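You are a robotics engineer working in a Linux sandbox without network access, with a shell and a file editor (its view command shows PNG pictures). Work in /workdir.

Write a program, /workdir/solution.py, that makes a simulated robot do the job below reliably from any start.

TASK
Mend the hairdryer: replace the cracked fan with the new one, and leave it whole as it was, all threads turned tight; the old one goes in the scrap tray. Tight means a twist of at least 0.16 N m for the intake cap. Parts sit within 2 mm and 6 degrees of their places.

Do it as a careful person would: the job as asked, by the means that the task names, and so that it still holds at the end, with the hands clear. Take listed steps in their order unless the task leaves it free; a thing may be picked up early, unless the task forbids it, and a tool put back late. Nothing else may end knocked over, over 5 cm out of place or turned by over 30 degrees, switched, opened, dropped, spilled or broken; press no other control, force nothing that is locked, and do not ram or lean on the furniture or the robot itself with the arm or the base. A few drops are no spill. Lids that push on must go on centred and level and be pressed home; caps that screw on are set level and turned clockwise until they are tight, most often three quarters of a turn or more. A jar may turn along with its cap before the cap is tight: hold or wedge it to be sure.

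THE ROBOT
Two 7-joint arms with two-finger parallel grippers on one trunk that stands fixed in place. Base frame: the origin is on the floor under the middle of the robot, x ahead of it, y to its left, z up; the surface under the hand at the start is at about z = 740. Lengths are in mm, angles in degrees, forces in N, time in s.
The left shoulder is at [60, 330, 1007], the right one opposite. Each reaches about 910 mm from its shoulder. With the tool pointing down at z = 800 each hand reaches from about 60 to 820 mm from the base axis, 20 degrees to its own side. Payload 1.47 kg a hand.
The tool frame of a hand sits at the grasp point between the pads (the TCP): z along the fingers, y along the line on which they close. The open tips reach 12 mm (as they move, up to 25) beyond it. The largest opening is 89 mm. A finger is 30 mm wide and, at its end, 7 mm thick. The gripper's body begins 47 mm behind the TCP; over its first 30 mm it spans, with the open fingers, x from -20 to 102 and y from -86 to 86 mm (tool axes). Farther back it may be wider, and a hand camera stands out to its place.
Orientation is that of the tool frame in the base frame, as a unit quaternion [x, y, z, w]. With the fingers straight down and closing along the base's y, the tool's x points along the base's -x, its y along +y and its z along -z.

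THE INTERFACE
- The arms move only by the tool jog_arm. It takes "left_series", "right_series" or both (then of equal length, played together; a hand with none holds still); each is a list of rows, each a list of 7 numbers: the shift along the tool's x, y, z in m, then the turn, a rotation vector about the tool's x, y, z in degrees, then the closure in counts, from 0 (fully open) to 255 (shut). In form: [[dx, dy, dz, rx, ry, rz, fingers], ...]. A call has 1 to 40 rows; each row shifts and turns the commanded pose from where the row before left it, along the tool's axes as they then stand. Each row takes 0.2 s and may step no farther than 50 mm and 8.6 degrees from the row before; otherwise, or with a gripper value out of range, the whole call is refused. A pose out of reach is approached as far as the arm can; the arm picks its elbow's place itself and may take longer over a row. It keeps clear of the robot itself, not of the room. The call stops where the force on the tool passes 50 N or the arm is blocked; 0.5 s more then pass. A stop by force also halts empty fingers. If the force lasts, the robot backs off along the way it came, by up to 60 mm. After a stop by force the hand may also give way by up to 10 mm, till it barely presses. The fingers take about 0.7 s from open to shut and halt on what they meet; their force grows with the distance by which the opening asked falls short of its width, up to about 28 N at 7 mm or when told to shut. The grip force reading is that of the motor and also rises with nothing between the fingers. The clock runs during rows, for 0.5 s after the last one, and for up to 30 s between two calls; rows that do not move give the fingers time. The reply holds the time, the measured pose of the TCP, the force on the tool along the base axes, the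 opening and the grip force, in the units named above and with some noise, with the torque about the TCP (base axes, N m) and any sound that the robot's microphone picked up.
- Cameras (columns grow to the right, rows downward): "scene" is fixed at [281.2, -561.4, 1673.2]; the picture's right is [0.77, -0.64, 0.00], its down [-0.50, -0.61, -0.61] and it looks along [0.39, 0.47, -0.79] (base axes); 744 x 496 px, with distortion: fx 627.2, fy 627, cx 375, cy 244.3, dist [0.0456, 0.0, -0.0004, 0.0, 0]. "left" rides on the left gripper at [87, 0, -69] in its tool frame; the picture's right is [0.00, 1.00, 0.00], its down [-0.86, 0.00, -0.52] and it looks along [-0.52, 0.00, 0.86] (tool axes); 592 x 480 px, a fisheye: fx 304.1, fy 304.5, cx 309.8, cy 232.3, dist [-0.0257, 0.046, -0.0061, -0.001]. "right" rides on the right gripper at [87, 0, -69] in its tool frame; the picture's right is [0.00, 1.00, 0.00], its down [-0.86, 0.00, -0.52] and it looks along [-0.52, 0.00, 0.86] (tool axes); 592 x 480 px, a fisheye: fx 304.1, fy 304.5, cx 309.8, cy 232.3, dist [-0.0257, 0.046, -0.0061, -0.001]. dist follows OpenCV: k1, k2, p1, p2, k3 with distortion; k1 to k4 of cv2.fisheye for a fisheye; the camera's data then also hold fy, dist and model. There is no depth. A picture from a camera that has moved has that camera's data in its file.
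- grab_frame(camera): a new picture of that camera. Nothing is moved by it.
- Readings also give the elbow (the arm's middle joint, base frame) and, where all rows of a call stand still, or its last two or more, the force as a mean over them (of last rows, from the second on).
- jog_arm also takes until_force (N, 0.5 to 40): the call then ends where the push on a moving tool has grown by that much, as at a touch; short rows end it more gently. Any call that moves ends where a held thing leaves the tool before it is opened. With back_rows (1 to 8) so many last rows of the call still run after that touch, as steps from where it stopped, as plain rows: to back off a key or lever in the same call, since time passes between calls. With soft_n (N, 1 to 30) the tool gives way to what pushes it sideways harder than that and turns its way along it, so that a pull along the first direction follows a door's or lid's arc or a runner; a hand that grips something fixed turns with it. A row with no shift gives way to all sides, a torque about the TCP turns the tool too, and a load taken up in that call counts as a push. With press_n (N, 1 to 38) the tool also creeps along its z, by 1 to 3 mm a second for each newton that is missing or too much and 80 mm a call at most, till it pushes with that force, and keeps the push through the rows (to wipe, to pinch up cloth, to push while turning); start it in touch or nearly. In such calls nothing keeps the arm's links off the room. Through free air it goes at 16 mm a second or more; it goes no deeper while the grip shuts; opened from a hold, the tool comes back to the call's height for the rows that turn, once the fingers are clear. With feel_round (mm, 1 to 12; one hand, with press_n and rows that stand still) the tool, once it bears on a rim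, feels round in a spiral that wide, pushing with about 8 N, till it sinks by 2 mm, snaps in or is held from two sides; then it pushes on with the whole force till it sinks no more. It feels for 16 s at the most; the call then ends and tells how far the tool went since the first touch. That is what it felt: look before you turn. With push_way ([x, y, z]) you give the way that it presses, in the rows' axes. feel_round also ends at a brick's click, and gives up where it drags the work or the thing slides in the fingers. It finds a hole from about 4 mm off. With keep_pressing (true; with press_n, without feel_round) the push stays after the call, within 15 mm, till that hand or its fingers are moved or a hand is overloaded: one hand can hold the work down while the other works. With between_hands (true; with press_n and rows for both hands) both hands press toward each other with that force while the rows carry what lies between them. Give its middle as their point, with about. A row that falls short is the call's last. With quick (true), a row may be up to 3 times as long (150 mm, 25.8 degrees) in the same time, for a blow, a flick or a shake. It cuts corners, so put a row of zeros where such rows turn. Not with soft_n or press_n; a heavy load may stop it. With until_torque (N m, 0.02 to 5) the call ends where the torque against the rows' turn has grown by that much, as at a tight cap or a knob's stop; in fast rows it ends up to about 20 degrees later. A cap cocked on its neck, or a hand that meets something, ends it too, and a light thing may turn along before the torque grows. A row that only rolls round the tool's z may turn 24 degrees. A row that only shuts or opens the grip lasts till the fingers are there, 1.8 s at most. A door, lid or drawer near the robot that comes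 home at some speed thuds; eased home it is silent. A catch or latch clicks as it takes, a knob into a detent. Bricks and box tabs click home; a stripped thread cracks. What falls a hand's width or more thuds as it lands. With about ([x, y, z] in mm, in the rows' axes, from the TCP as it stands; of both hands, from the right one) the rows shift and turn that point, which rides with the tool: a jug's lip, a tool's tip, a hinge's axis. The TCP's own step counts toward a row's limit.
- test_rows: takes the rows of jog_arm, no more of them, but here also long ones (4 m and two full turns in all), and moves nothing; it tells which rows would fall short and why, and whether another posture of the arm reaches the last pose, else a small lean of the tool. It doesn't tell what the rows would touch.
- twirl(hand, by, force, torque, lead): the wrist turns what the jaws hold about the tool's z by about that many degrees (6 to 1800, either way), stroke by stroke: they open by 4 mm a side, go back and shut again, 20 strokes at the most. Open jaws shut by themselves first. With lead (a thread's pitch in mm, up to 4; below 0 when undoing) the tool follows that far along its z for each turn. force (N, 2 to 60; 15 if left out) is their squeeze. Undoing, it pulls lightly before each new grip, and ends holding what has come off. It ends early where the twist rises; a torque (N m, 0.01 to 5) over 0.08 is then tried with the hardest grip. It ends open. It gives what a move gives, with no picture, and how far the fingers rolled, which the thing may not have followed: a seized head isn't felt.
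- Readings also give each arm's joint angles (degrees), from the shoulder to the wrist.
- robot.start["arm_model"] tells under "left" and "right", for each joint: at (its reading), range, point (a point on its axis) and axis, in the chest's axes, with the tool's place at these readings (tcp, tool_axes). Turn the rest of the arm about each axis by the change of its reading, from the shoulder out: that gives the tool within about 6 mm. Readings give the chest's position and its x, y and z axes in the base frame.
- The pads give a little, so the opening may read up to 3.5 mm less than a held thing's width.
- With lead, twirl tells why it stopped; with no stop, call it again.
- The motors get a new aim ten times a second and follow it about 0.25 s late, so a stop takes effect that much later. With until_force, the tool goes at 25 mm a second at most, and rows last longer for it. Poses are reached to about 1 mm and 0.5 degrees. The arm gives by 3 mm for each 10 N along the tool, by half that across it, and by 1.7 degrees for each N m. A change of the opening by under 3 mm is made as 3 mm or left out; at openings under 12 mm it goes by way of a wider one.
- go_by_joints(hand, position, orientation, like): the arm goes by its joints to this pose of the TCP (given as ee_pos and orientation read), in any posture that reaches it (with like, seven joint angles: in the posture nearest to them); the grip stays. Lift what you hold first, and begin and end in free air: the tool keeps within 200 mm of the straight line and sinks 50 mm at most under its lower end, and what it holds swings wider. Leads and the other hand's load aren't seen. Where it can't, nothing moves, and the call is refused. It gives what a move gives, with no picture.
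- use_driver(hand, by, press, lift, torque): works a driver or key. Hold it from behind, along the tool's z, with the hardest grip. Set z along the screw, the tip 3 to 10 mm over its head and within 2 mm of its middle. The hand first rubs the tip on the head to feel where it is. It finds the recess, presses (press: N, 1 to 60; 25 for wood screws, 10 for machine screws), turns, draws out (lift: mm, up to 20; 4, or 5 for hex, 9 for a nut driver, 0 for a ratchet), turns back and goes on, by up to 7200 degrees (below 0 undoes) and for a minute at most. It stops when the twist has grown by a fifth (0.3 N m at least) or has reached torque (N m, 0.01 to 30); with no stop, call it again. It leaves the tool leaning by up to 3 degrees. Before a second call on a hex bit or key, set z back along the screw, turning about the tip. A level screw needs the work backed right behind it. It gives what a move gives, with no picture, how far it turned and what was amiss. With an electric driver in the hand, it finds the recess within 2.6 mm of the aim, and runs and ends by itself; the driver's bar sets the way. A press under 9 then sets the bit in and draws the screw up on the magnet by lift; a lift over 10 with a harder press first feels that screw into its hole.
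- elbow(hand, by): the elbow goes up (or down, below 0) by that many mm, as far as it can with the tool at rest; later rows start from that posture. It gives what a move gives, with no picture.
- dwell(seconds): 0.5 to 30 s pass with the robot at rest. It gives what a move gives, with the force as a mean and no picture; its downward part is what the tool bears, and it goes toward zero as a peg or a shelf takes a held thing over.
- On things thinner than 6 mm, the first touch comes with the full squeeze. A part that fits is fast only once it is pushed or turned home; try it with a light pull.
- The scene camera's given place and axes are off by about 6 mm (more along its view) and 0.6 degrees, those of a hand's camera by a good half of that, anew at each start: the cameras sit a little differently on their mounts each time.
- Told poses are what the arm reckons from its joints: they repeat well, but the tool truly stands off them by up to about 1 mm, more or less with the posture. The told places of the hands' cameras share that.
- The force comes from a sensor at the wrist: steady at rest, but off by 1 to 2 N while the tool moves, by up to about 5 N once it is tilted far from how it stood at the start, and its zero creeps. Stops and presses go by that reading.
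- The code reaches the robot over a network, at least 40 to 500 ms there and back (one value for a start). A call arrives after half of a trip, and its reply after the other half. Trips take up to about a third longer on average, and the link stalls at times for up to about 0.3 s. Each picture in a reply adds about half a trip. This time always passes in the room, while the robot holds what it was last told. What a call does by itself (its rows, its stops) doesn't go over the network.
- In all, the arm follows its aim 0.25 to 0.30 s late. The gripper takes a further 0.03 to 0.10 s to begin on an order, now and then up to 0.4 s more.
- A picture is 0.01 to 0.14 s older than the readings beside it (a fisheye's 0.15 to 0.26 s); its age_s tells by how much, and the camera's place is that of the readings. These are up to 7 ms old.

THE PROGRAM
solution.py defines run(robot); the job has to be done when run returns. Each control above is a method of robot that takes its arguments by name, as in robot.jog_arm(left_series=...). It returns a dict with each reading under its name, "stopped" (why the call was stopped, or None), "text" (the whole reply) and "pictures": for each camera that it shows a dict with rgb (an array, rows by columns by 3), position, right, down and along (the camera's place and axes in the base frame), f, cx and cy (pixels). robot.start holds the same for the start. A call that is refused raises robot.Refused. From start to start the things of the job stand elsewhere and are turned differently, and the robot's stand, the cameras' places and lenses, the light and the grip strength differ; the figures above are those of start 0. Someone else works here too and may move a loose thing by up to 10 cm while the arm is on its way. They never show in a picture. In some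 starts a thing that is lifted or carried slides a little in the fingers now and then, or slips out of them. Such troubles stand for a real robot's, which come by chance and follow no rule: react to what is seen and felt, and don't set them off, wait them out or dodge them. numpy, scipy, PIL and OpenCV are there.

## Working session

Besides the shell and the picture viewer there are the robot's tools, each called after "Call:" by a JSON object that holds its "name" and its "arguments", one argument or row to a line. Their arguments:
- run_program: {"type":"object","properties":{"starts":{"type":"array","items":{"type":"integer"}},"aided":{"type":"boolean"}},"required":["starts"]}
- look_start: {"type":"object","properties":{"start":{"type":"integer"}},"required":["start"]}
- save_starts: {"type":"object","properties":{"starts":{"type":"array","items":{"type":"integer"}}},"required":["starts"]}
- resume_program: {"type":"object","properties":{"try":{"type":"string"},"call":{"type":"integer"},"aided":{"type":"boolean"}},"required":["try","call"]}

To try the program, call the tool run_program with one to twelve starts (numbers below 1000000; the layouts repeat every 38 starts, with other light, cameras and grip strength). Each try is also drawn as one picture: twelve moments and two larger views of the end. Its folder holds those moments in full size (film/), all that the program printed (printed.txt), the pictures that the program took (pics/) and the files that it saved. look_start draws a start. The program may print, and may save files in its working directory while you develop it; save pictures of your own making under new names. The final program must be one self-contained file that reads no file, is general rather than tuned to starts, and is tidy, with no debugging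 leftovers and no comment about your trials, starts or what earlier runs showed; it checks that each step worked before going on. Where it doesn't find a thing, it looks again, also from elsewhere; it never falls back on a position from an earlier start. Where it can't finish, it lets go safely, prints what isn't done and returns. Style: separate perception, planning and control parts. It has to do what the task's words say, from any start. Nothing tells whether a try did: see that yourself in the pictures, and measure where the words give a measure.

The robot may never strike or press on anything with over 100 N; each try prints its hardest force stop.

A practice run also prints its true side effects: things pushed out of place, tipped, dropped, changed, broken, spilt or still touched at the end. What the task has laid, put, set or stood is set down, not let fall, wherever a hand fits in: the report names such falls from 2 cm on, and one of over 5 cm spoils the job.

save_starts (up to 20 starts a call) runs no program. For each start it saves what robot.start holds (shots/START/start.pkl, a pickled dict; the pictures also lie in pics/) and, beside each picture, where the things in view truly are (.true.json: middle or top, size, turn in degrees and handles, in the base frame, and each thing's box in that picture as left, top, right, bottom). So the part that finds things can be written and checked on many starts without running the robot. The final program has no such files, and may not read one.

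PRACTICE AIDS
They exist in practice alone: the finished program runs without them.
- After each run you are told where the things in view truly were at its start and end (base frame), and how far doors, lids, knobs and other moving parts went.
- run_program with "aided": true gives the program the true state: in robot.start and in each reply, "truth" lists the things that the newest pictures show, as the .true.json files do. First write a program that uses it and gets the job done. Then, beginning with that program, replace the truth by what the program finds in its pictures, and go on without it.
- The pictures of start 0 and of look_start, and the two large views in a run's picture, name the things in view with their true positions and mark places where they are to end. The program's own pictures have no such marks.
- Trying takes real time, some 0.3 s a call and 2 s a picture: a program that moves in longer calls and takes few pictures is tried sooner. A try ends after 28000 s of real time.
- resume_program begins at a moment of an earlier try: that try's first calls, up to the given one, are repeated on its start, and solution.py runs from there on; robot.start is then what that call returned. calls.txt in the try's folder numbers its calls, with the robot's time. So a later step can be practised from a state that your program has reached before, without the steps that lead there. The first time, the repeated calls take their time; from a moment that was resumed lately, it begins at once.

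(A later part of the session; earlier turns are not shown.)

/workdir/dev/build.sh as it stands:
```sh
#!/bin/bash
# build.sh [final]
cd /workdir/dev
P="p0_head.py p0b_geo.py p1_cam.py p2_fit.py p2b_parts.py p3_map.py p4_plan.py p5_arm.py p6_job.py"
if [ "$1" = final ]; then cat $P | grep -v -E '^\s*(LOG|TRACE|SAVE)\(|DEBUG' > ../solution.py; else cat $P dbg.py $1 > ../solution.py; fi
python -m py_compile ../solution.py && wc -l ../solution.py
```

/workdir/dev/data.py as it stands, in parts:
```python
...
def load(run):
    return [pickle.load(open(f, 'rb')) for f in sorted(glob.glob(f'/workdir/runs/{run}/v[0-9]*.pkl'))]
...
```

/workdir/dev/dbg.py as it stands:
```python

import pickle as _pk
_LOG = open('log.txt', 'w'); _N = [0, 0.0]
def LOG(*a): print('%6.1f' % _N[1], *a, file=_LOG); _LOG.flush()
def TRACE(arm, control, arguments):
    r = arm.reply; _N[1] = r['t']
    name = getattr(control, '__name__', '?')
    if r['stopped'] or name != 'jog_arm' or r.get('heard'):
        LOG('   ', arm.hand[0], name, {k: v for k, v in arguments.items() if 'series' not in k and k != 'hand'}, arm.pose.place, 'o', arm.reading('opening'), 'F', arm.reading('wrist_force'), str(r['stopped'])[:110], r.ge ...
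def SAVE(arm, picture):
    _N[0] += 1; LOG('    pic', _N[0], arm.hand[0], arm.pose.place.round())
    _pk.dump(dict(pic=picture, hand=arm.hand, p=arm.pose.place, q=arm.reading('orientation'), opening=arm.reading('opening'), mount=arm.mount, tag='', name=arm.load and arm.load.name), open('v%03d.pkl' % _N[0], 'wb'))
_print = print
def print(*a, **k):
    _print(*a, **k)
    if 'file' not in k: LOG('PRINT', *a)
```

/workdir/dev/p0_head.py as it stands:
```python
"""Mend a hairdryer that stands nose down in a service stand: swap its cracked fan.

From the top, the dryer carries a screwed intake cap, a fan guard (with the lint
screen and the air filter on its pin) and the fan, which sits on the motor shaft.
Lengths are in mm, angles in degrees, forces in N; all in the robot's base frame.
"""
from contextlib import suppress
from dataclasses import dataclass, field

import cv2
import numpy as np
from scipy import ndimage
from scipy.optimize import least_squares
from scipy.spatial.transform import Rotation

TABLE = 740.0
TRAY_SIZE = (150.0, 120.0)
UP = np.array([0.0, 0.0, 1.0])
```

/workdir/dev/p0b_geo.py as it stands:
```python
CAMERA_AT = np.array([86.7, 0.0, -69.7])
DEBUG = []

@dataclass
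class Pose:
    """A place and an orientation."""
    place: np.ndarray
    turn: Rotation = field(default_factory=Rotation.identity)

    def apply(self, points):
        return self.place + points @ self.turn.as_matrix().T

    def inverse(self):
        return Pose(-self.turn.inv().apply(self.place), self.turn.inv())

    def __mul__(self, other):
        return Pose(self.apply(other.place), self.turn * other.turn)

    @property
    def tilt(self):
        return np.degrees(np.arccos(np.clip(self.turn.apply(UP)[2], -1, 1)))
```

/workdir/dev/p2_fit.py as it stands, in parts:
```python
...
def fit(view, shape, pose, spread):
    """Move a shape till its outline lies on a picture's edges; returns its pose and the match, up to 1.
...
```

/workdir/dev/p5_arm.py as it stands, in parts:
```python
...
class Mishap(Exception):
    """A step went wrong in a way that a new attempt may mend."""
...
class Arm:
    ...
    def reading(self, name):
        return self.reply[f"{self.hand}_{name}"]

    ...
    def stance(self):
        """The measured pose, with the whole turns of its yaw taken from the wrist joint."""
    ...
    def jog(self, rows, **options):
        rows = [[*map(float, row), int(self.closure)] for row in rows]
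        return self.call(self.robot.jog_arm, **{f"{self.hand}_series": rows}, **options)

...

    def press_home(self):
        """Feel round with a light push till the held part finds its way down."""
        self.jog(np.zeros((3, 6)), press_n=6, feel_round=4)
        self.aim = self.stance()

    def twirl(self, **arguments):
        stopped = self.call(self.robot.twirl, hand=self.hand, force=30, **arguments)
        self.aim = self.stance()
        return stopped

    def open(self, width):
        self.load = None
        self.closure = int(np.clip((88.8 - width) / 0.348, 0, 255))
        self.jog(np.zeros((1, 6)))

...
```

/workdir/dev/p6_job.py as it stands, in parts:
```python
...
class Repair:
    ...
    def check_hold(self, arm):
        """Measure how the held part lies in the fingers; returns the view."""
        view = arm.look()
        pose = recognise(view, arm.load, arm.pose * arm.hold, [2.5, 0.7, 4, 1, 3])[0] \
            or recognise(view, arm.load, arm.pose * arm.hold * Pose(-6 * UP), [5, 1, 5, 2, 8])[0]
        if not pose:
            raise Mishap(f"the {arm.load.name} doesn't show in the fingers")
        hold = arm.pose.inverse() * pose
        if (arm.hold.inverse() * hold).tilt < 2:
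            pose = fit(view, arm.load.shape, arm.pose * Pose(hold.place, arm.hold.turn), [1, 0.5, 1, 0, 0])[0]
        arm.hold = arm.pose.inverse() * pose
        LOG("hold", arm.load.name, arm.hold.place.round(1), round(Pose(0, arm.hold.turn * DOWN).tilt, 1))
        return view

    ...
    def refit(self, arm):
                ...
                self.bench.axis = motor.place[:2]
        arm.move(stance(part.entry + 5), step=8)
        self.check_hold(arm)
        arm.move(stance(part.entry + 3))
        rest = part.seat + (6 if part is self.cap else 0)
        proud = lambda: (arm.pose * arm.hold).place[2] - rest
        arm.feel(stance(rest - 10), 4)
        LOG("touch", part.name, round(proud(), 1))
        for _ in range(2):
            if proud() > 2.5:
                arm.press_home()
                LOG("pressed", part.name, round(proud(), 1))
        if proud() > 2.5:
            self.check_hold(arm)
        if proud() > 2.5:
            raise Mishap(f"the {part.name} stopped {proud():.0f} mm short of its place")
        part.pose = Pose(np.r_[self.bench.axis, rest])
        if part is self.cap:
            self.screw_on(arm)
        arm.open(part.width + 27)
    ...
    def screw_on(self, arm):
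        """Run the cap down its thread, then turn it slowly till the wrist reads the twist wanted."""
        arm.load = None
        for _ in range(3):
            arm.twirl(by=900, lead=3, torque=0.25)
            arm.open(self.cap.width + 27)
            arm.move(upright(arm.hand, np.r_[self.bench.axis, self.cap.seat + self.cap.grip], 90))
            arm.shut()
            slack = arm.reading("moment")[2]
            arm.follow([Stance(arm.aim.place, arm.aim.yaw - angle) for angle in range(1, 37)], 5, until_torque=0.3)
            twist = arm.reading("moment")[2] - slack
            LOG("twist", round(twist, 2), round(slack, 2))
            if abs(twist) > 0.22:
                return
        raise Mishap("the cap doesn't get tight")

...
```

```bash
cd /workdir/runs/017_start0; grep -v ' pic ' log.txt | cut -c1-210 | head -75; echo; grep -v -E ' pic |jog_arm' ../017_start17/log.txt | cut -c1-200
```

```text
   4.6     l call {} [ 452.5  348.4 1061. ] o 88.8 F [0.2, 0.2, -0.2] None 
   6.9     l call {} [ 479.8  419.7 1030.8] o 88.8 F [-0.2, 0.5, -0.1] None 
  11.6     r call {} [ 456.4 -376.  1062.6] o 88.8 F [0.0, -0.1, -0.1] None 
  12.7     r call {'by': 150} [ 456.2 -375.8 1062.6] o 88.8 F [0.1, -0.1, 0.1] None 
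  14.6     r call {} [ 480.  -420.3 1029.7] o 88.8 F [0.0, 0.1, -0.2] None 
  15.9     l call {} [ 480.   420.  1030.6] o 88.8 F [-0.2, 0.6, -0.2] None 
  20.1     l call {} [569.9 260.1 999.4] o 88.8 F [-0.5, 0.3, -0.1] None 
  23.2     l call {} [539.4 119.8 999.6] o 88.8 F [-0.1, 0.4, 0.0] None 
  26.4     l call {} [ 485.4  182.6 1036.1] o 88.8 F [-0.1, -0.2, -0.2] None 
  27.7     l call {} [ 480.1  189.8 1039.6] o 88.8 F [0.1, 0.3, -0.2] None 
  30.9     l call {} [ 479.7  338.3 1032.7] o 88.8 F [-0.4, 0.4, -0.3] None 
  32.0     l call {'by': 150} [ 479.8  338.1 1033.7] o 88.8 F [0.1, 0.2, -0.1] None 
  34.3     l call {} [ 480.   420.3 1029.9] o 88.8 F [-0.1, -0.2, 0.1] None 
  37.0     r call {} [ 479.9 -420.3 1029.8] o 88.8 F [0.1, -0.5, -0.4] None 
  41.1     r call {} [ 570.2 -260.1  999.8] o 88.8 F [0.0, -0.2, 0.0] None 
  44.3     r call {} [ 539.7 -119.8 1000.4] o 88.8 F [-0.1, -0.3, 0.0] None 
  47.5     r call {} [ 485.4 -183.4 1035.8] o 88.8 F [0.1, -0.3, -0.2] None 
  48.7     r call {} [ 479.6 -190.1 1040.4] o 88.8 F [-0.2, -0.3, -0.1] None 
  51.9     r call {} [ 480.3 -338.1 1032.8] o 88.8 F [0.0, -0.3, 0.0] None 
  52.9     r call {'by': 150} [ 480.3 -338.  1032.8] o 88.8 F [-0.1, -0.4, 0.0] None 
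  55.2     r call {} [ 479.4 -420.3 1030. ] o 88.8 F [0.0, -0.3, -0.2] None 
  55.2 DONE find the dryer, the tray and the new fan
  60.1     r call {} [ 479.4 -420.2 1030. ] o 84.0 F [-0.1, -0.3, 0.1] None 
  61.4     r call {'by': 150} [ 479.8 -420.4 1030.2] o 84.0 F [0.0, -0.1, -0.1] None 
  64.5     r call {} [ 560.1 -247.5  986.9] o 84.0 F [-0.3, -0.4, -0.2] None 
  67.3     r call {} [650.  -54.8 986.8] o 84.0 F [-0.2, -0.3, 0.0] None 
  68.6     r call {} [649.9 -54.9 986.8] o 84.0 F [-0.3, -0.4, 0.0] None 
  70.6     r call {} [656.  -50.1 967.2] o 84.0 F [-0.2, -0.3, -0.2] None 
  75.5     r call {'until_force': 6} [656.  -50.  920.1] o 84.0 F [-0.5, -0.5, 0.0] None 
  77.3     r call {} [655.9 -50.5 919.9] o 56.9 F [-0.1, -0.5, -0.3] None 
 135.1     r call {'force': 30, 'by': -900, 'lead': -3} [654.8 -50.1 932.7] o 56.9 F [-0.2, -0.3, -0.8] it has come off its thread and is still held 
 141.6     r call {'until_force': 15} [654.9 -50.  999.3] o 56.9 F [-0.3, -0.3, -0.8] None 
 141.6 hold intake cap [-0.4  1.2 55.4] 0.5
 146.4     r call {} [ 537.9 -192.9  826.1] o 56.9 F [-0.4, -0.1, -0.4] None 
 147.9     r call {} [ 524.1 -210.   825.7] o 56.9 F [-0.1, -0.6, -0.5] None 
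 147.9 hold intake cap [-0.4  0.8 55.5] 0.5
 150.0     r call {} [ 523.6 -210.1  807.3] o 56.9 F [-0.5, -0.1, -0.3] None 
 152.0     r call {'until_force': 3} [ 524.3 -210.1  796.2] o 56.9 F [-0.2, -0.1, -0.1] stopped in row 7 (right hand): the force on the tool changed by as much as was asked; the commanded pose now l 
 152.0 set down intake cap [ 525.4 -210.   740.7]
 153.1     r call {} [ 524.3 -210.1  796.2] o 79.9 F [0.0, -0.2, -0.2] None 
 155.4     r call {} [ 523.8 -210.6  878.5] o 79.9 F [-0.3, -0.3, 0.2] None 
 155.4 DONE unscrew the intake cap
 156.9     r call {} [ 523.8 -210.6  878.3] o 73.9 F [-0.1, -0.5, 0.2] None 
 160.4     r call {} [642.4 -67.5 979.8] o 73.9 F [-0.4, -0.4, -0.1] None 
 161.8     r call {} [656.6 -49.9 979.8] o 73.9 F [-0.2, -0.2, -0.1] None 
 163.7     r call {} [655.9 -50.3 959.8] o 73.9 F [-0.3, -0.1, 0.0] None 
 169.5     r call {'until_force': 6} [656.  -49.5 899.4] o 73.9 F [-0.1, -0.3, 0.2] None 
 171.3     r call {} [656.1 -49.5 899.6] o 46.8 F [0.0, -0.1, 0.1] None 
 175.8     r call {'until_force': 15} [655.8 -50.1 940.7] o 46.8 F [0.0, -0.3, -0.3] None 
 175.8 hold fan guard [ 0.1  1.  24.8] 0.1
 180.0     r call {} [ 570.9 -224.3  855.8] o 46.8 F [-0.1, -0.3, -0.5] None 
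 183.4     r call {} [ 474.8 -420.9  794.3] o 46.8 F [-0.4, -0.4, -0.2] None 
 184.7     r call {} [ 474.9 -420.8  794.2] o 46.8 F [-0.4, -0.2, 0.0] None 
 184.7 hold fan guard [-0.   0.7 25.3] 0.1
 186.7     r call {} [ 474.7 -420.4  777. ] o 46.8 F [-0.2, -0.2, -0.1] None 
 188.8     r call {'until_force': 3} [ 475.  -420.5  765.8] o 46.8 F [-0.3, -0.4, 0.2] stopped in row 7 (right hand): the force on the tool changed by as much as was asked; the commanded pose now l 
 188.8 set down fan guard [ 475.6 -420.2  740.5]
 189.9     r call {} [ 475.  -420.5  765.8] o 68.9 F [0.0, -0.3, 0.0] None 
 192.3     r call {} [ 474.8 -420.8  861.3] o 68.9 F [-0.2, -0.5, -0.3] None 
 192.3 DONE lift off the guard with its filters
 193.7     r call {} [ 474.7 -420.7  861.1] o 64.8 F [-0.3, -0.3, -0.3] None 
 196.6     r call {} [ 560.3 -246.3  870. ] o 64.8 F [-0.2, -0.2, 0.2] None 
 200.3     r call {} [655.6 -49.5 951.9] o 64.8 F [-0.3, -0.3, -0.1] None 
 201.6     r call {} [655.6 -49.9 950.9] o 64.8 F [0.0, -0.3, 0.1] None 
 203.6     r call {} [655.5 -49.8 930.8] o 64.8 F [0.0, -0.1, 0.0] None 
 206.8     r call {'until_force': 6} [655.8 -49.9 905.7] o 64.8 F [0.1, -0.2, 0.0] None 
 208.8     r call {} [655.8 -49.9 905.7] o 37.2 F [0.1, -0.3, 0.1] None 
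 212.7     r call {'until_force': 15} [655.9 -49.7 939.4] o 37.2 F [-0.5, -0.5, -0.2] None 
 212.7 hold cracked fan [ 0.3  0.7 26.5] 0.1
 217.1     r call {} [ 670.3 -241.5  860.7] o 37.2 F [-0.3, -0.4, -0.3] None 
 219.6     r call {} [ 679.1 -360.8  825.7] o 37.2 F [-0.2, -0.1, -0.2] None 
 219.6 hold cracked fan [ 0.2  0.8 26.5] 0.1
 221.9     r call {} [ 679.2 -361.1  782.3] o 37.2 F [-0.3, -0.3, -0.1] None 
 223.9     r call {'until_force': 3} [ 679.1 -361.2  770.8] o 37.2 F [-0.1, -0.5, 0.3] stopped in row 7 (right hand): the force on the tool changed by as much as was asked; the commanded pose now l 
 223.9 set down cracked fan [ 679.4 -360.3  744.3]

   1.7     l call {'by': 150} [ 397.5  237.3 1144.2] o 88.8 F [0.0, 0.3, 0.2] None 
   6.0     l call {} [ 479.7  420.4 1031.2] o 88.8 F [0.0, 0.2, 0.1] None 
   7.3     r call {'by': 150} [ 354.6 -164.9 1196.4] o 88.8 F [0.2, -0.1, -0.1] None 
  12.0     r call {} [ 457.1 -373.9 1059.9] o 88.8 F [0.2, 0.1, -0.2] None 
  13.9     r call {} [ 479.8 -420.1 1029.6] o 88.8 F [-0.1, 0.1, -0.1] None 
  15.3     l call {} [ 479.7  420.2 1030.1] o 88.8 F [-0.3, 0.3, 0.2] None 
  19.5     l call {} [ 570.5  260.5 1001.6] o 88.8 F [-0.3, 0.4, -0.2] None 
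  22.7     l call {} [ 540.2  120.2 1000. ] o 88.8 F [-0.1, 0.4, -0.2] None 
  26.0     l call {} [ 486.4  182.6 1036.5] o 88.8 F [-0.3, 0.4, -0.1] None 
  27.3     l call {} [ 479.5  190.4 1039.9] o 88.8 F [-0.1, 0.4, -0.1] None 
  30.6     l call {} [ 479.2  337.8 1033.2] o 88.8 F [-0.2, 0.4, -0.2] None 
  32.8     l call {} [ 479.8  420.4 1030.1] o 88.8 F [-0.2, 0.5, 0.0] None 
  35.2     r call {} [ 479.8 -419.9 1029.6] o 88.8 F [0.2, 0.3, -0.1] None 
  39.5     r call {} [ 570.4 -259.7 1000.7] o 88.8 F [0.0, 0.1, 0.0] None 
  42.7     r call {} [ 540.3 -119.7 1000.2] o 88.8 F [-0.2, -0.1, 0.0] None 
  45.9     r call {} [ 485.8 -182.7 1036.3] o 88.8 F [0.1, 0.1, 0.2] None 
  47.3     r call {} [ 480.1 -190.5 1040.3] o 88.8 F [0.0, 0.1, -0.2] None 
  50.5     r call {} [ 480.1 -338.1 1033.3] o 88.8 F [-0.1, 0.2, -0.3] None 
  51.7     r call {'by': 150} [ 480.1 -338.2 1033.1] o 88.8 F [0.2, 0.0, -0.2] None 
  54.0     r call {} [ 479.8 -420.2 1030.7] o 88.8 F [0.0, 0.3, -0.3] None 
  54.0 DONE find the dryer, the tray and the new fan
  58.6     l call {} [ 480.   419.7 1030.3] o 84.0 F [-0.2, 0.2, 0.2] None 
  61.5     l call {} [540.  234.5 986.4] o 84.0 F [-0.3, 0.9, 0.1] None 
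  64.5     l call {} [599.3  50.1 987.3] o 84.0 F [-0.2, 0.8, 0.0] None 
  66.4     l call {} [605.7  50.7 966.8] o 84.0 F [-0.1, 0.4, 0.0] None 
  71.4     l call {'until_force': 6} [605.8  50.4 919.9] o 84.0 F [0.0, 0.3, -0.1] None 
  73.3     l call {} [606.   49.9 920.3] o 56.9 F [0.0, 0.5, 2.5] None 
 125.5     l call {'force': 30, 'by': -900, 'lead': -3} [605.   49.6 932.9] o 56.9 F [0.0, 0.8, -0.3] it has come off its thread and is still held 
 132.0     l call {'until_force': 15} [604.9  49.1 997.7] o 56.9 F [-0.3, 0.6, 0.0] None 
 132.0 hold intake cap [ 0.9  0.5 54.5] 0.7
 135.7     l call {} [ 585.2   88.9 1004.2] o 56.9 F [-0.1, 0.6, -0.4] None 
 138.9     l call {} [ 563.   132.6 1004.1] o 56.9 F [-0.2, 0.5, -0.4] None 
 142.2     l call {} [542.3 175.5 904.2] o 56.9 F [0.0, 0.6, -0.6] None 
 145.9     l call {} [520.4 219.5 823.7] o 56.9 F [-0.2, 0.6, -0.4] None 
 147.9     l call {} [515.2 230.4 824.7] o 56.9 F [-0.1, 0.6, -0.5] None 
 147.9 hold intake cap [ 0.9  0.4 54.5] 0.7
 150.1     l call {} [514.9 229.5 806. ] o 56.9 F [0.0, 0.5, -0.2] None 
 152.1     l call {'until_force': 3} [515.4 229.7 795.8] o 56.9 F [-0.2, 0.7, -0.1] stopped in row 7 (left hand): the force on the tool changed by as much as was asked; the commanded pose now li 
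 152.1 set down intake cap [515.1 229.9 741.3]
 153.2     l call {} [515.4 229.7 795.8] o 79.6 F [0.1, 0.8, 0.1] None 
 155.6     l call {} [515.  229.8 877.7] o 79.6 F [0.1, 0.5, -0.2] None 
 155.6 DONE unscrew the intake cap
 157.2     l call {} [514.9 229.8 877.6] o 73.6 F [0.0, 0.4, -0.2] None 
 160.8     l call {} [595.   70.3 980.2] o 73.6 F [0.0, 0.7, -0.1] None 
 162.3     l call {} [605.5  50.5 980.2] o 73.6 F [-0.2, 0.4, -0.3] None 
 164.3     l call {} [605.4  50.5 959.9] o 73.6 F [-0.2, 0.6, -0.4] None 
 170.3     l call {'until_force': 6} [605.2  49.9 899.6] o 73.6 F [-0.2, 0.7, -0.4] None 
 172.2     l call {} [605.3  49.9 899.7] o 46.8 F [-0.3, 0.9, -0.2] None 
 176.7     l call {'until_force': 15} [605.5  50.3 941.2] o 46.8 F [-0.1, 0.8, -0.5] None 
 176.7 hold fan guard [ 0.4  0.6 24.9] 0.0
 181.0     l call {} [584.6 247.1 855.9] o 46.8 F [0.1, 0.7, -0.3] None 
 183.6     l call {} [570.9 369.2 794.5] o 46.8 F [0.0, 0.6, -0.4] None 
 183.6 hold fan guard [ 0.2  0.7 24.8] 0.0
 185.7     l call {} [570.9 369.6 776.8] o 46.8 F [-0.4, 0.8, -0.6] None 
 187.8     l call {'until_force': 3} [571.1 369.2 765.7] o 46.8 F [-0.3, 1.1, 0.5] stopped in row 7 (left hand): the force on the tool changed by as much as was asked; the commanded pose now li 
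 187.8 set down fan guard [570.4 369.5 740.9]
 188.9     l call {} [571.  369.2 765.7] o 69.6 F [-0.3, 1.0, 0.2] None 
 191.5     l call {} [570.8 369.9 860.5] o 69.6 F [-0.1, 0.9, -0.3] None 
 191.5 DONE lift off the guard with its filters
 195.7     l call {} [ 478.9  419.9 1030.6] o 69.6 F [-0.1, 1.0, 0.0] None 
 196.8     r call {} [ 479.8 -420.1 1030.6] o 64.8 F [0.1, 0.1, -0.1] None 
 198.0     r call {'by': 150} [ 479.7 -420.1 1030.5] o 64.8 F [-0.1, 0.0, -0.2] None 
 201.3     r call {} [ 529.8 -231.9  960.5] o 64.8 F [0.1, -0.1, 0.0] None 
 204.3     r call {} [586.2 -20.  959.5] o 64.8 F [0.0, 0.0, -0.3] None 
 206.2     r call {} [605.   50.1 950.5] o 64.8 F [0.1, 0.0, 0.0] None 
 208.2     r call {} [604.2  50.5 930.9] o 64.8 F [-0.3, 0.0, -0.2] None 
 211.5     r call {'until_force': 6} [604.2  50.5 905.4] o 64.8 F [-0.1, 0.0, -0.1] None 
 213.4     r call {} [604.4  50.4 905.6] o 37.2 F [-0.1, 0.0, -0.3] None 
 217.4     r call {'until_force': 15} [603.9  50.7 938.8] o 37.2 F [-0.1, 0.0, -0.2] None 
 217.4 hold cracked fan [-0.4  0.3 26.2] 0.1
 221.8     r call {} [ 617.  -140.3  860.5] o 37.2 F [-0.3, 0.0, -0.2] None 
 223.4     r call {'by': 150} [ 617.1 -140.1  861. ] o 37.2 F [0.0, -0.2, -0.1] None 
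 225.9     r call {} [ 623.2 -260.3  825.3] o 37.2 F [0.0, 0.1, -0.1] None 
 225.9 hold cracked fan [-0.2  0.4 26.3] 0.1
 228.3     r call {} [ 624.6 -260.1  781.8] o 37.2 F [0.0, 0.1, 0.0] None 
 230.4     r call {'until_force': 3} [ 624.8 -260.1  770.7] o 37.2 F [-0.1, -0.2, 0.3] stopped in row 7 (right hand): the force on the tool changed by as much as was asked; the commanded pose now l 
 230.4 set down cracked fan [ 625.2 -260.   744.4]
 231.6     r call {} [ 624.8 -260.1  770.6] o 60.4 F [0.0, 0.0, 0.2] None 
 233.7     r call {} [ 624.3 -259.9  830.9] o 60.4 F [-0.3, 0.0, -0.1] None 
 233.7 DONE put the cracked fan in the scrap tray
 233.7 grasp new fan left [662.4 259.8 740. ] yaw 38 merit 30.0
 238.9     r call {} [ 495.6 -402.8 1029.1] o 60.4 F [-0.1, 0.1, -0.1] None 
 240.4     r call {} [ 479.5 -420.9 1029.6] o 60.4 F [0.1, 0.0, -0.3] None 
 241.5     l call {} [ 479.   419.8 1030.5] o 64.8 F [0.1, 0.7, -0.1] None 
 244.7     l call {} [625.1 291.2 960.4] o 64.8 F [-0.4, 0.8, 0.0] None 
 247.2     l call {} [661.9 260.5 835.8] o 64.8 F [-0.1, 0.8, -0.2] None 
 249.4     l call {} [662.9 261.2 793.3] o 64.8 F [-0.1, 1.1, -0.1] None 
 253.2     l call {'until_force': 6} [663.3 261.2 765.1] o 64.8 F [-0.1, 0.9, 0.1] None 
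 255.5     l call {} [663.4 261.2 765.2] o 37.6 F [0.0, 0.9, 0.1] None 
 257.2     l call {} [662.9 261.4 795.4] o 37.6 F [-0.2, 0.8, -0.1] None 
 257.2 hold new fan [ 0.5  0.5 24.5] 0.1
 262.0     l call {} [610.1  74.  951.7] o 37.6 F [-0.2, 0.9, 0.0] None 
 263.6     l call {} [604.7  50.6 951.5] o 37.6 F [0.0, 0.9, -0.2] None 
 263.6 hold new fan [ 0.8  0.6 24.1] 0.1
 263.6 motor [605.3  49.9 878.5] [604.3  50.8] 0.5
 265.9     l call {} [606.2  50.  928.4] o 37.6 F [0.2, 1.1, -0.2] None 
 265.9 hold new fan [ 0.8  0.6 24.1] 0.1
 267.9     l call {} [606.4  49.8 926.4] o 37.6 F [0.3, 1.3, -0.2] None 
 269.3     l call {'until_force': 4} [607.   49.5 924.1] o 37.6 F [-0.2, 1.0, 0.4] stopped in row 4 (left hand): the force on the tool changed by as much as was asked; the commanded pose now li 
 269.3 touch new fan 21.0
 274.3     l call {'press_n': 6, 'feel_round': 4} [605.3  49.6 904.5] o 37.6 F [-0.1, 0.9, 0.6] stopped in row 3 (left hand): it sank and bears again, or is held from two sides; the commanded pose is 
 274.3 pressed new fan 1.4
 275.4     l call {} [605.2  49.6 904.4] o 64.8 F [-0.1, 1.2, 0.0] None 
 277.1     l call {} [605.7  49.6 944.8] o 64.8 F [-0.1, 1.1, 0.0] None 
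 278.5     l call {} [605.6  49.6 944.8] o 64.8 F [-0.1, 1.0, -0.1] None 
 278.5 seated new fan (array([-0.6,  0.3,  0.7]), np.float64(0.3))
 278.5 DONE fit the new fan
 278.5 grasp fan guard left [570.5 369.5 740. ] yaw 49 merit 30.0
 280.4     l call {} [605.6  49.5 944.8] o 74.8 F [-0.3, 1.1, 0.0] None 
 283.2     l call {} [584.  246.4 945.5] o 74.8 F [-0.2, 0.9, -0.2] None 
 286.1     l call {} [569.6 369.7 870. ] o 74.8 F [0.0, 0.7, -0.2] None 
 288.3     l call {} [569.3 369.3 826.8] o 74.8 F [-0.2, 0.7, 0.0] None 
 294.9     l call {'until_force': 6} [570.3 369.4 767.2] o 74.8 F [-0.2, 1.2, 0.2] None 
 297.2     l call {} [570.3 369.4 767.2] o 46.8 F [-0.1, 1.3, 0.2] None 
 299.0     l call {} [569.6 369.2 796.7] o 46.8 F [-0.2, 1.1, -0.3] None 
 299.0 hold fan guard [-0.2  1.2 26.4] 0.0
 303.1     l call {} [592.1 171.8 925.7] o 46.8 F [-0.4, 1.1, -0.2] None 
 305.7     l call {} [606.1  48.6 944.4] o 46.8 F [-0.2, 0.8, -0.3] None 
 305.7 hold fan guard [-0.1  0.9 26.5] 0.0
 307.9     l call {} [605.5  49.  932. ] o 46.8 F [-0.1, 1.1, -0.2] None 
 307.9 hold fan guard [-0.1  1.  26.5] 0.0
 309.9     l call {} [605.4  49.1 930. ] o 46.8 F [-0.2, 0.9, -0.3] None 
 313.1     l call {'until_force': 4} [605.8  48.7 905.1] o 46.8 F [-0.2, 1.1, -0.4] stopped in row 13 (left hand): the force on the tool changed by as much as was asked; the commanded pose now l 
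 313.1 touch fan guard 4.6
 330.7     l call {'press_n': 6, 'feel_round': 4} [605.9  49.8 900.9] o 46.8 F [-4.7, -3.2, 6.0] None 
 330.7 pressed fan guard 0.4
 332.2     l call {} [605.7  49.8 900.8] o 73.6 F [-0.1, 0.8, 0.1] None 
 334.4     l call {} [608.2  55.3 970.9] o 73.6 F [-0.2, 1.1, -0.1] None 
 335.7     l call {} [608.2  55.1 970.9] o 73.6 F [-0.1, 1.1, 0.1] None 
 335.7 seated fan guard (array([0.2, 0.4, 1. ]), np.float64(0.7))
 335.7 DONE refit the guard with its filters
 335.7 grasp intake cap left [515.6 230.4 740. ] yaw 33 merit 30.0
 337.7     l call {} [608.2  55.1 970.9] o 84.8 F [-0.2, 1.1, -0.2] None 
 340.9     l call {} [514.7 229.9 961.2] o 84.8 F [-0.3, 1.0, 0.0] None 
 342.6     l call {} [515.3 230.9 885.6] o 84.8 F [-0.5, 1.1, 0.0] None 
 344.9     l call {} [515.9 230.7 843.2] o 84.8 F [0.0, 1.1, -0.1] None 
 350.5     l call {'until_force': 6} [515.7 230.8 795.6] o 84.8 F [-0.1, 0.8, 0.0] None 
 352.9     l call {} [515.7 230.8 795.6] o 56.9 F [-0.2, 0.8, 0.0] None 
 354.7     l call {} [515.6 230.2 825.4] o 56.9 F [-0.4, 1.0, -0.5] None 
 354.7 hold intake cap [ 0.9  0.7 54.6] 0.2
 359.3     l call {} [ 597.6   69.4 1003.8] o 56.9 F [-0.1, 1.0, -0.4] None 
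 360.9     l call {} [ 607.4   49.3 1000.2] o 56.9 F [0.0, 0.9, -0.3] None 
 360.9 hold intake cap [ 0.9  0.7 54.5] 0.2
 363.2     l call {} [606.4  50.1 989.4] o 56.9 F [-0.1, 0.8, -0.5] None 
 363.2 hold intake cap [ 0.9  0.7 54.5] 0.2
 365.2     l call {} [607.2  49.2 987.3] o 56.9 F [-0.1, 1.0, -0.3] None 
 371.1     l call {'until_force': 4} [606.4  49.8 926.9] o 56.9 F [-0.1, 1.0, 0.3] stopped in row 26 (left hand): the force on the tool changed by as much as was asked; the commanded pose now l 
 371.1 touch intake cap 1.4
 430.2     l call {'force': 30, 'by': 900, 'lead': 3, 'torque': 0.25} [605.2  49.7 922.9] o 70.8 F [0.0, 1.3, -0.2] the twist at the wrist rose to the torque asked for 
 431.3     l call {} [605.2  49.7 922.9] o 84.0 F [-0.2, 1.2, -0.2] None 
 432.9     l call {} [605.8  49.7 919.8] o 84.0 F [0.0, 1.1, -0.2] None 
 434.8     l call {} [605.6  49.8 920.1] o 55.9 F [-0.1, 1.1, 0.0] None 
 436.0     l call {'until_torque': 0.3} [605.6  49.7 920.1] o 55.9 F [0.3, 1.9, 0.0] stopped in row 3 (left hand): the torque grew by the amount asked; the commanded pose is now the measured one 
 436.0 twist -0.3 0.0
 437.3     l call {} [605.6  49.7 920.1] o 84.0 F [-0.2, 1.3, 0.0] None 
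 439.4     l call {} [605.3  49.9 981.8] o 84.0 F [-0.2, 1.4, 0.2] None 
 441.8     l call {} [606.   49.9 981.9] o 84.0 F [0.1, 1.0, -0.1] None 
 441.8 seated intake cap (array([-1.1, -0.6,  1.5]), np.float64(0.6))
 441.8 DONE screw the intake cap on tight
 441.8 PRINT The new fan is in, the cap is tight and the cracked fan is in the scrap tray.
 445.0     l call {} [541.8 234.8 982.1] o 84.0 F [0.2, 1.3, 0.0] None 
 448.4     l call {} [ 479.7  419.7 1030.1] o 84.0 F [0.0, 1.1, -0.1] None 
```

View /workdir/runs/017_start17/film.png

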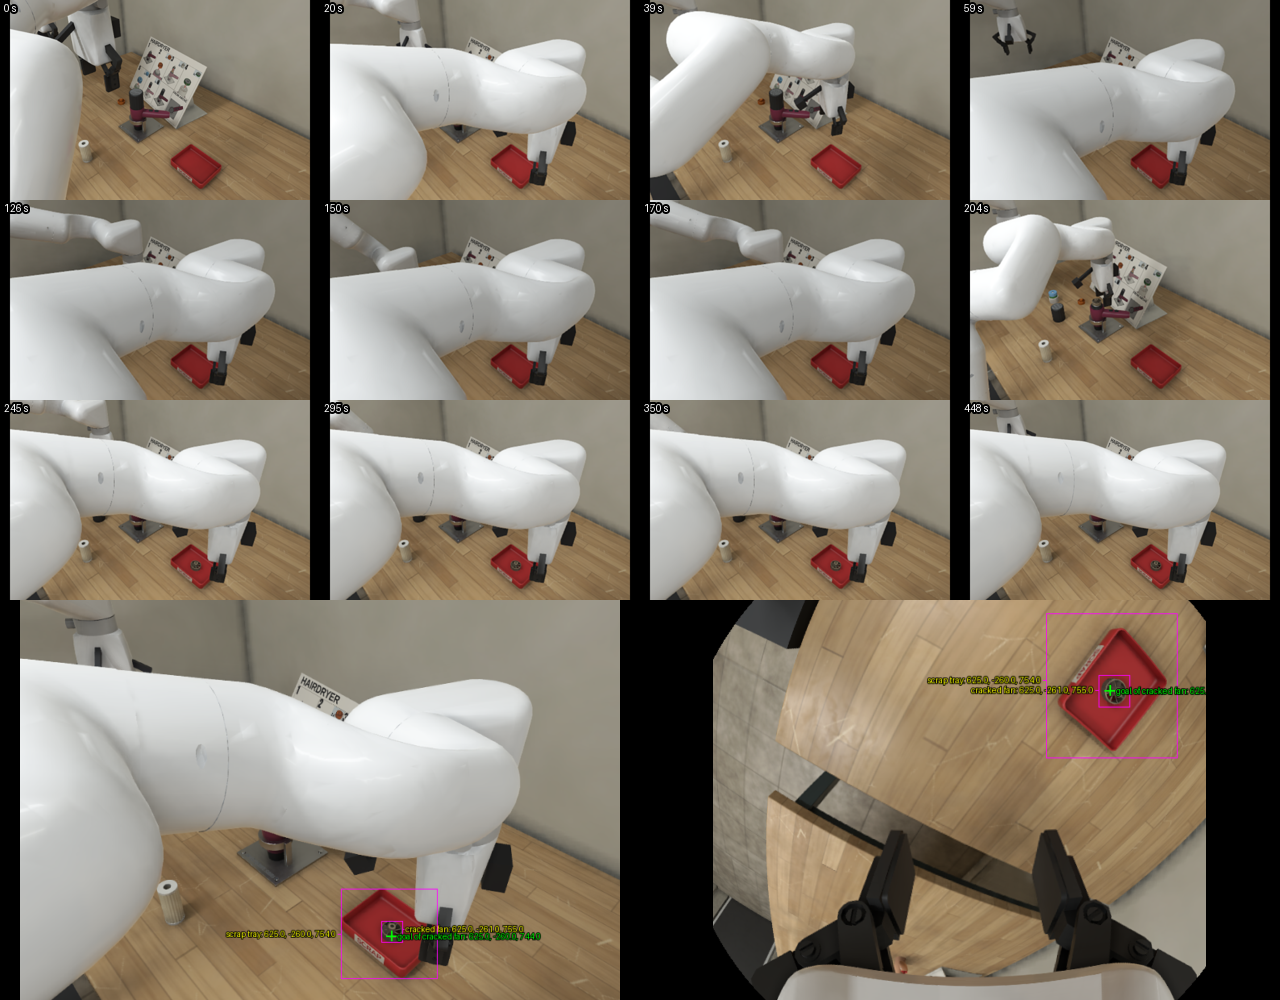

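```bash
cd /workdir/runs/017_start0; grep -E 'torque|twist|touch|pressed|seated|motor' log.txt | cut -c1-190 | head -24; cd /workdir/dev; sed -i "s/    name = getattr(control, '__name__', '?')/    name = 'jog' if any('series' in k for k in arguments) else 'other'/; s/name != 'jog_arm' or r.get('heard')/'lead' in arguments or 'press_n' in arguments or 'until_torque' in arguments or r.get('heard')/; s/'F', arm.reading('wrist_force'), str(r\['stopped'\])\[:110\]/'F', arm.reading('wrist_force'), 'Mz', arm.reading('moment')[2], str(r['stopped']).replace('the force on the tool changed by as much as was asked', 'touch').split('; the comm')[0][:110]/" dbg.py
```

```text
 252.5 motor [655.7 -49.5 878.5] [655.7 -49.8] 0.47
 258.1 touch new fan 19.9
 261.4 pressed new fan 0.4
 265.5 seated new fan (array([-1. ,  0.6,  1.5]), np.float64(0.9))
 303.3 touch fan guard 0.6
 308.0 seated fan guard (array([ 0. , -0.1,  0.6]), np.float64(0.4))
 342.6 touch intake cap 0.7
 392.6     r call {'force': 30, 'by': 900, 'lead': 3, 'torque': 0.25} [654.9 -50.6 921.3] o 70.8 F [0.2, -0.3, -0.3] the twist at the wrist rose to the torque asked for 
 402.4     r call {'until_torque': 0.3} [655.4 -50.2 920.3] o 56.9 F [-0.7, -0.9, -0.4] stopped in row 10 (right hand): the torque grew by the amount asked; the commanded pose is now the mea
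 402.4 twist -0.21 0.04
 414.0     r call {'force': 30, 'by': 900, 'lead': 3, 'torque': 0.25} [655.4 -49.8 920.5] o 70.1 F [-0.2, -0.6, -0.6] the twist at the wrist rose to the torque asked for 
 421.0     r call {'until_torque': 0.3} [655.3 -50.3 919.9] o 56.9 F [-0.6, -0.9, -0.4] stopped in row 6 (right hand): the torque grew by the amount asked; the commanded pose is now the meas
 421.0 twist -0.08 0.03
 432.3     r call {'force': 30, 'by': 900, 'lead': 3, 'torque': 0.25} [655.2 -50.3 920. ] o 70.8 F [0.3, -0.1, -0.7] the twist at the wrist rose to the torque asked for 
 437.9     r call {'until_torque': 0.3} [655.2 -49.8 920.2] o 56.9 F [-0.2, -0.9, -0.1] stopped in row 4 (right hand): the torque grew by the amount asked; the commanded pose is now the meas
 437.9 twist -0.22 0.0
 537.2 touch intake cap 0.9
 588.3     r call {'force': 30, 'by': 900, 'lead': 3, 'torque': 0.25} [654.8 -50.3 922. ] o 70.8 F [0.0, -0.3, -0.2] the twist at the wrist rose to the torque asked for 
 595.9     r call {'until_torque': 0.3} [655.4 -50.3 919.6] o 56.9 F [-0.2, -0.1, -0.2] stopped in row 3 (right hand): the torque grew by the amount asked; the commanded pose is now the meas
 595.9 twist -0.19 0.02
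 607.2     r call {'force': 30, 'by': 900, 'lead': 3, 'torque': 0.25} [655.4 -50.4 919.6] o 70.8 F [-0.2, -0.4, -0.3] the twist at the wrist rose to the torque asked for 
 612.6     r call {'until_torque': 0.3} [655.3 -50.1 920.1] o 56.9 F [1.1, 0.5, -0.3] stopped in row 4 (right hand): the torque grew by the amount asked; the commanded pose is now the measur
 612.6 twist -0.22 0.02
 624.3     r call {'force': 30, 'by': 900, 'lead': 3, 'torque': 0.25} [655.2 -49.9 920.1] o 70.8 F [0.0, -0.5, -0.4] the twist at the wrist rose to the torque asked for 
```

```bash
cd /workdir/dev; python - <<'EOF'
s=open('p6_job.py').read()
a=s.index('        hold = arm.pose.inverse() * pose\n'); b=s.index('        arm.hold = arm.pose.inverse() * pose\n')
s=s[:a]+'''        change = (arm.pose * arm.hold).inverse() * pose
        if change.tilt < 2 and abs(change.place[2]) < 2.2:
            # One view tells depth and tilt less well than the grasp did, so these are kept.
            pose = fit(view, arm.load.shape, arm.pose * arm.hold * Pose(change.place * [1, 1, 0]), [1, 0.5, 0, 0, 0])[0]
'''+s[b:]
s=s.replace('''        for _ in range(2):
            if proud() > 2.5:
                arm.press_home()
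''','''        for search in ({}, {"feel_round": 4}, {"feel_round": 5}):
            if proud() > 2.5:
                arm.press(**search)
''')
a=s.index('            slack = arm.reading("moment")[2]'); b=s.index('''        raise Mishap("the cap doesn't get tight")''')
s=s[:a]+'''            if arm.tighten(TWIST):
                return
'''+s[b:]
open('p6_job.py','w').write(s)
s=open('p5_arm.py').read()
a=s.index('    def press_home'); b=s.index('    def twirl')
s=s[:a]+'''    def press(self, **search):
        """Bear down lightly on the held part, feeling round for its way if asked to."""
        self.jog(np.zeros((4, 6)), press_n=6, **search)
        self.aim = self.stance()

    def tighten(self, twist):
        """Turn the gripped thing clockwise, a little at a time; tells whether the wrist read this twist."""
        slack = self.reading("moment")[2]
        for _ in range(25):
            self.jog([[0, 0, 0, 0, 0, 1.5], np.zeros(6), np.zeros(6)])
            self.aim = self.stance()
            LOG("twist", round(slack - self.reading("moment")[2], 2))
            if slack - self.reading("moment")[2] >= twist:
                return True
        return False

'''+s[b:]
open('p5_arm.py','w').write(s)
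s=open('p0_head.py').read()
s=s.replace('TRAY_SIZE','TWIST = 0.28   # N m to which the cap is tightened; 0.16 is asked for\nTRAY_SIZE')
open('p0_head.py','w').write(s)
EOF
./build.sh
cat > rep.py <<'EOF'
import sys,glob,re
for d in sorted(glob.glob(f'/workdir/runs/{sys.argv[1]}_start*'),key=lambda d:int(d.split('start')[1])):
    L=open(d+'/log.txt').read().splitlines(); out=[]
    tw=[l.split()[-1] for l in L if ' twist ' in l and 'rose' not in l]
    for l in L:
        w=l.split()
        if w[1] in('touch','pressed'): out.append(f'{w[1][0]}{w[-2][0]}{w[-1]}')
        if w[1]=='grasp': out.append('['+w[3][:3]+' '+w[4][0]+' m'+w[-1]+']')
        if w[1]=='seated': out.append('S'+re.sub(r'array|np.float64|[() ]','',l.split(None,4)[-1]))
    print(d.split('_')[-1][5:],' '.join(out),'tw',len(tw),tw[-1:] )
EOF
```

```text
1068 ../solution.py
```

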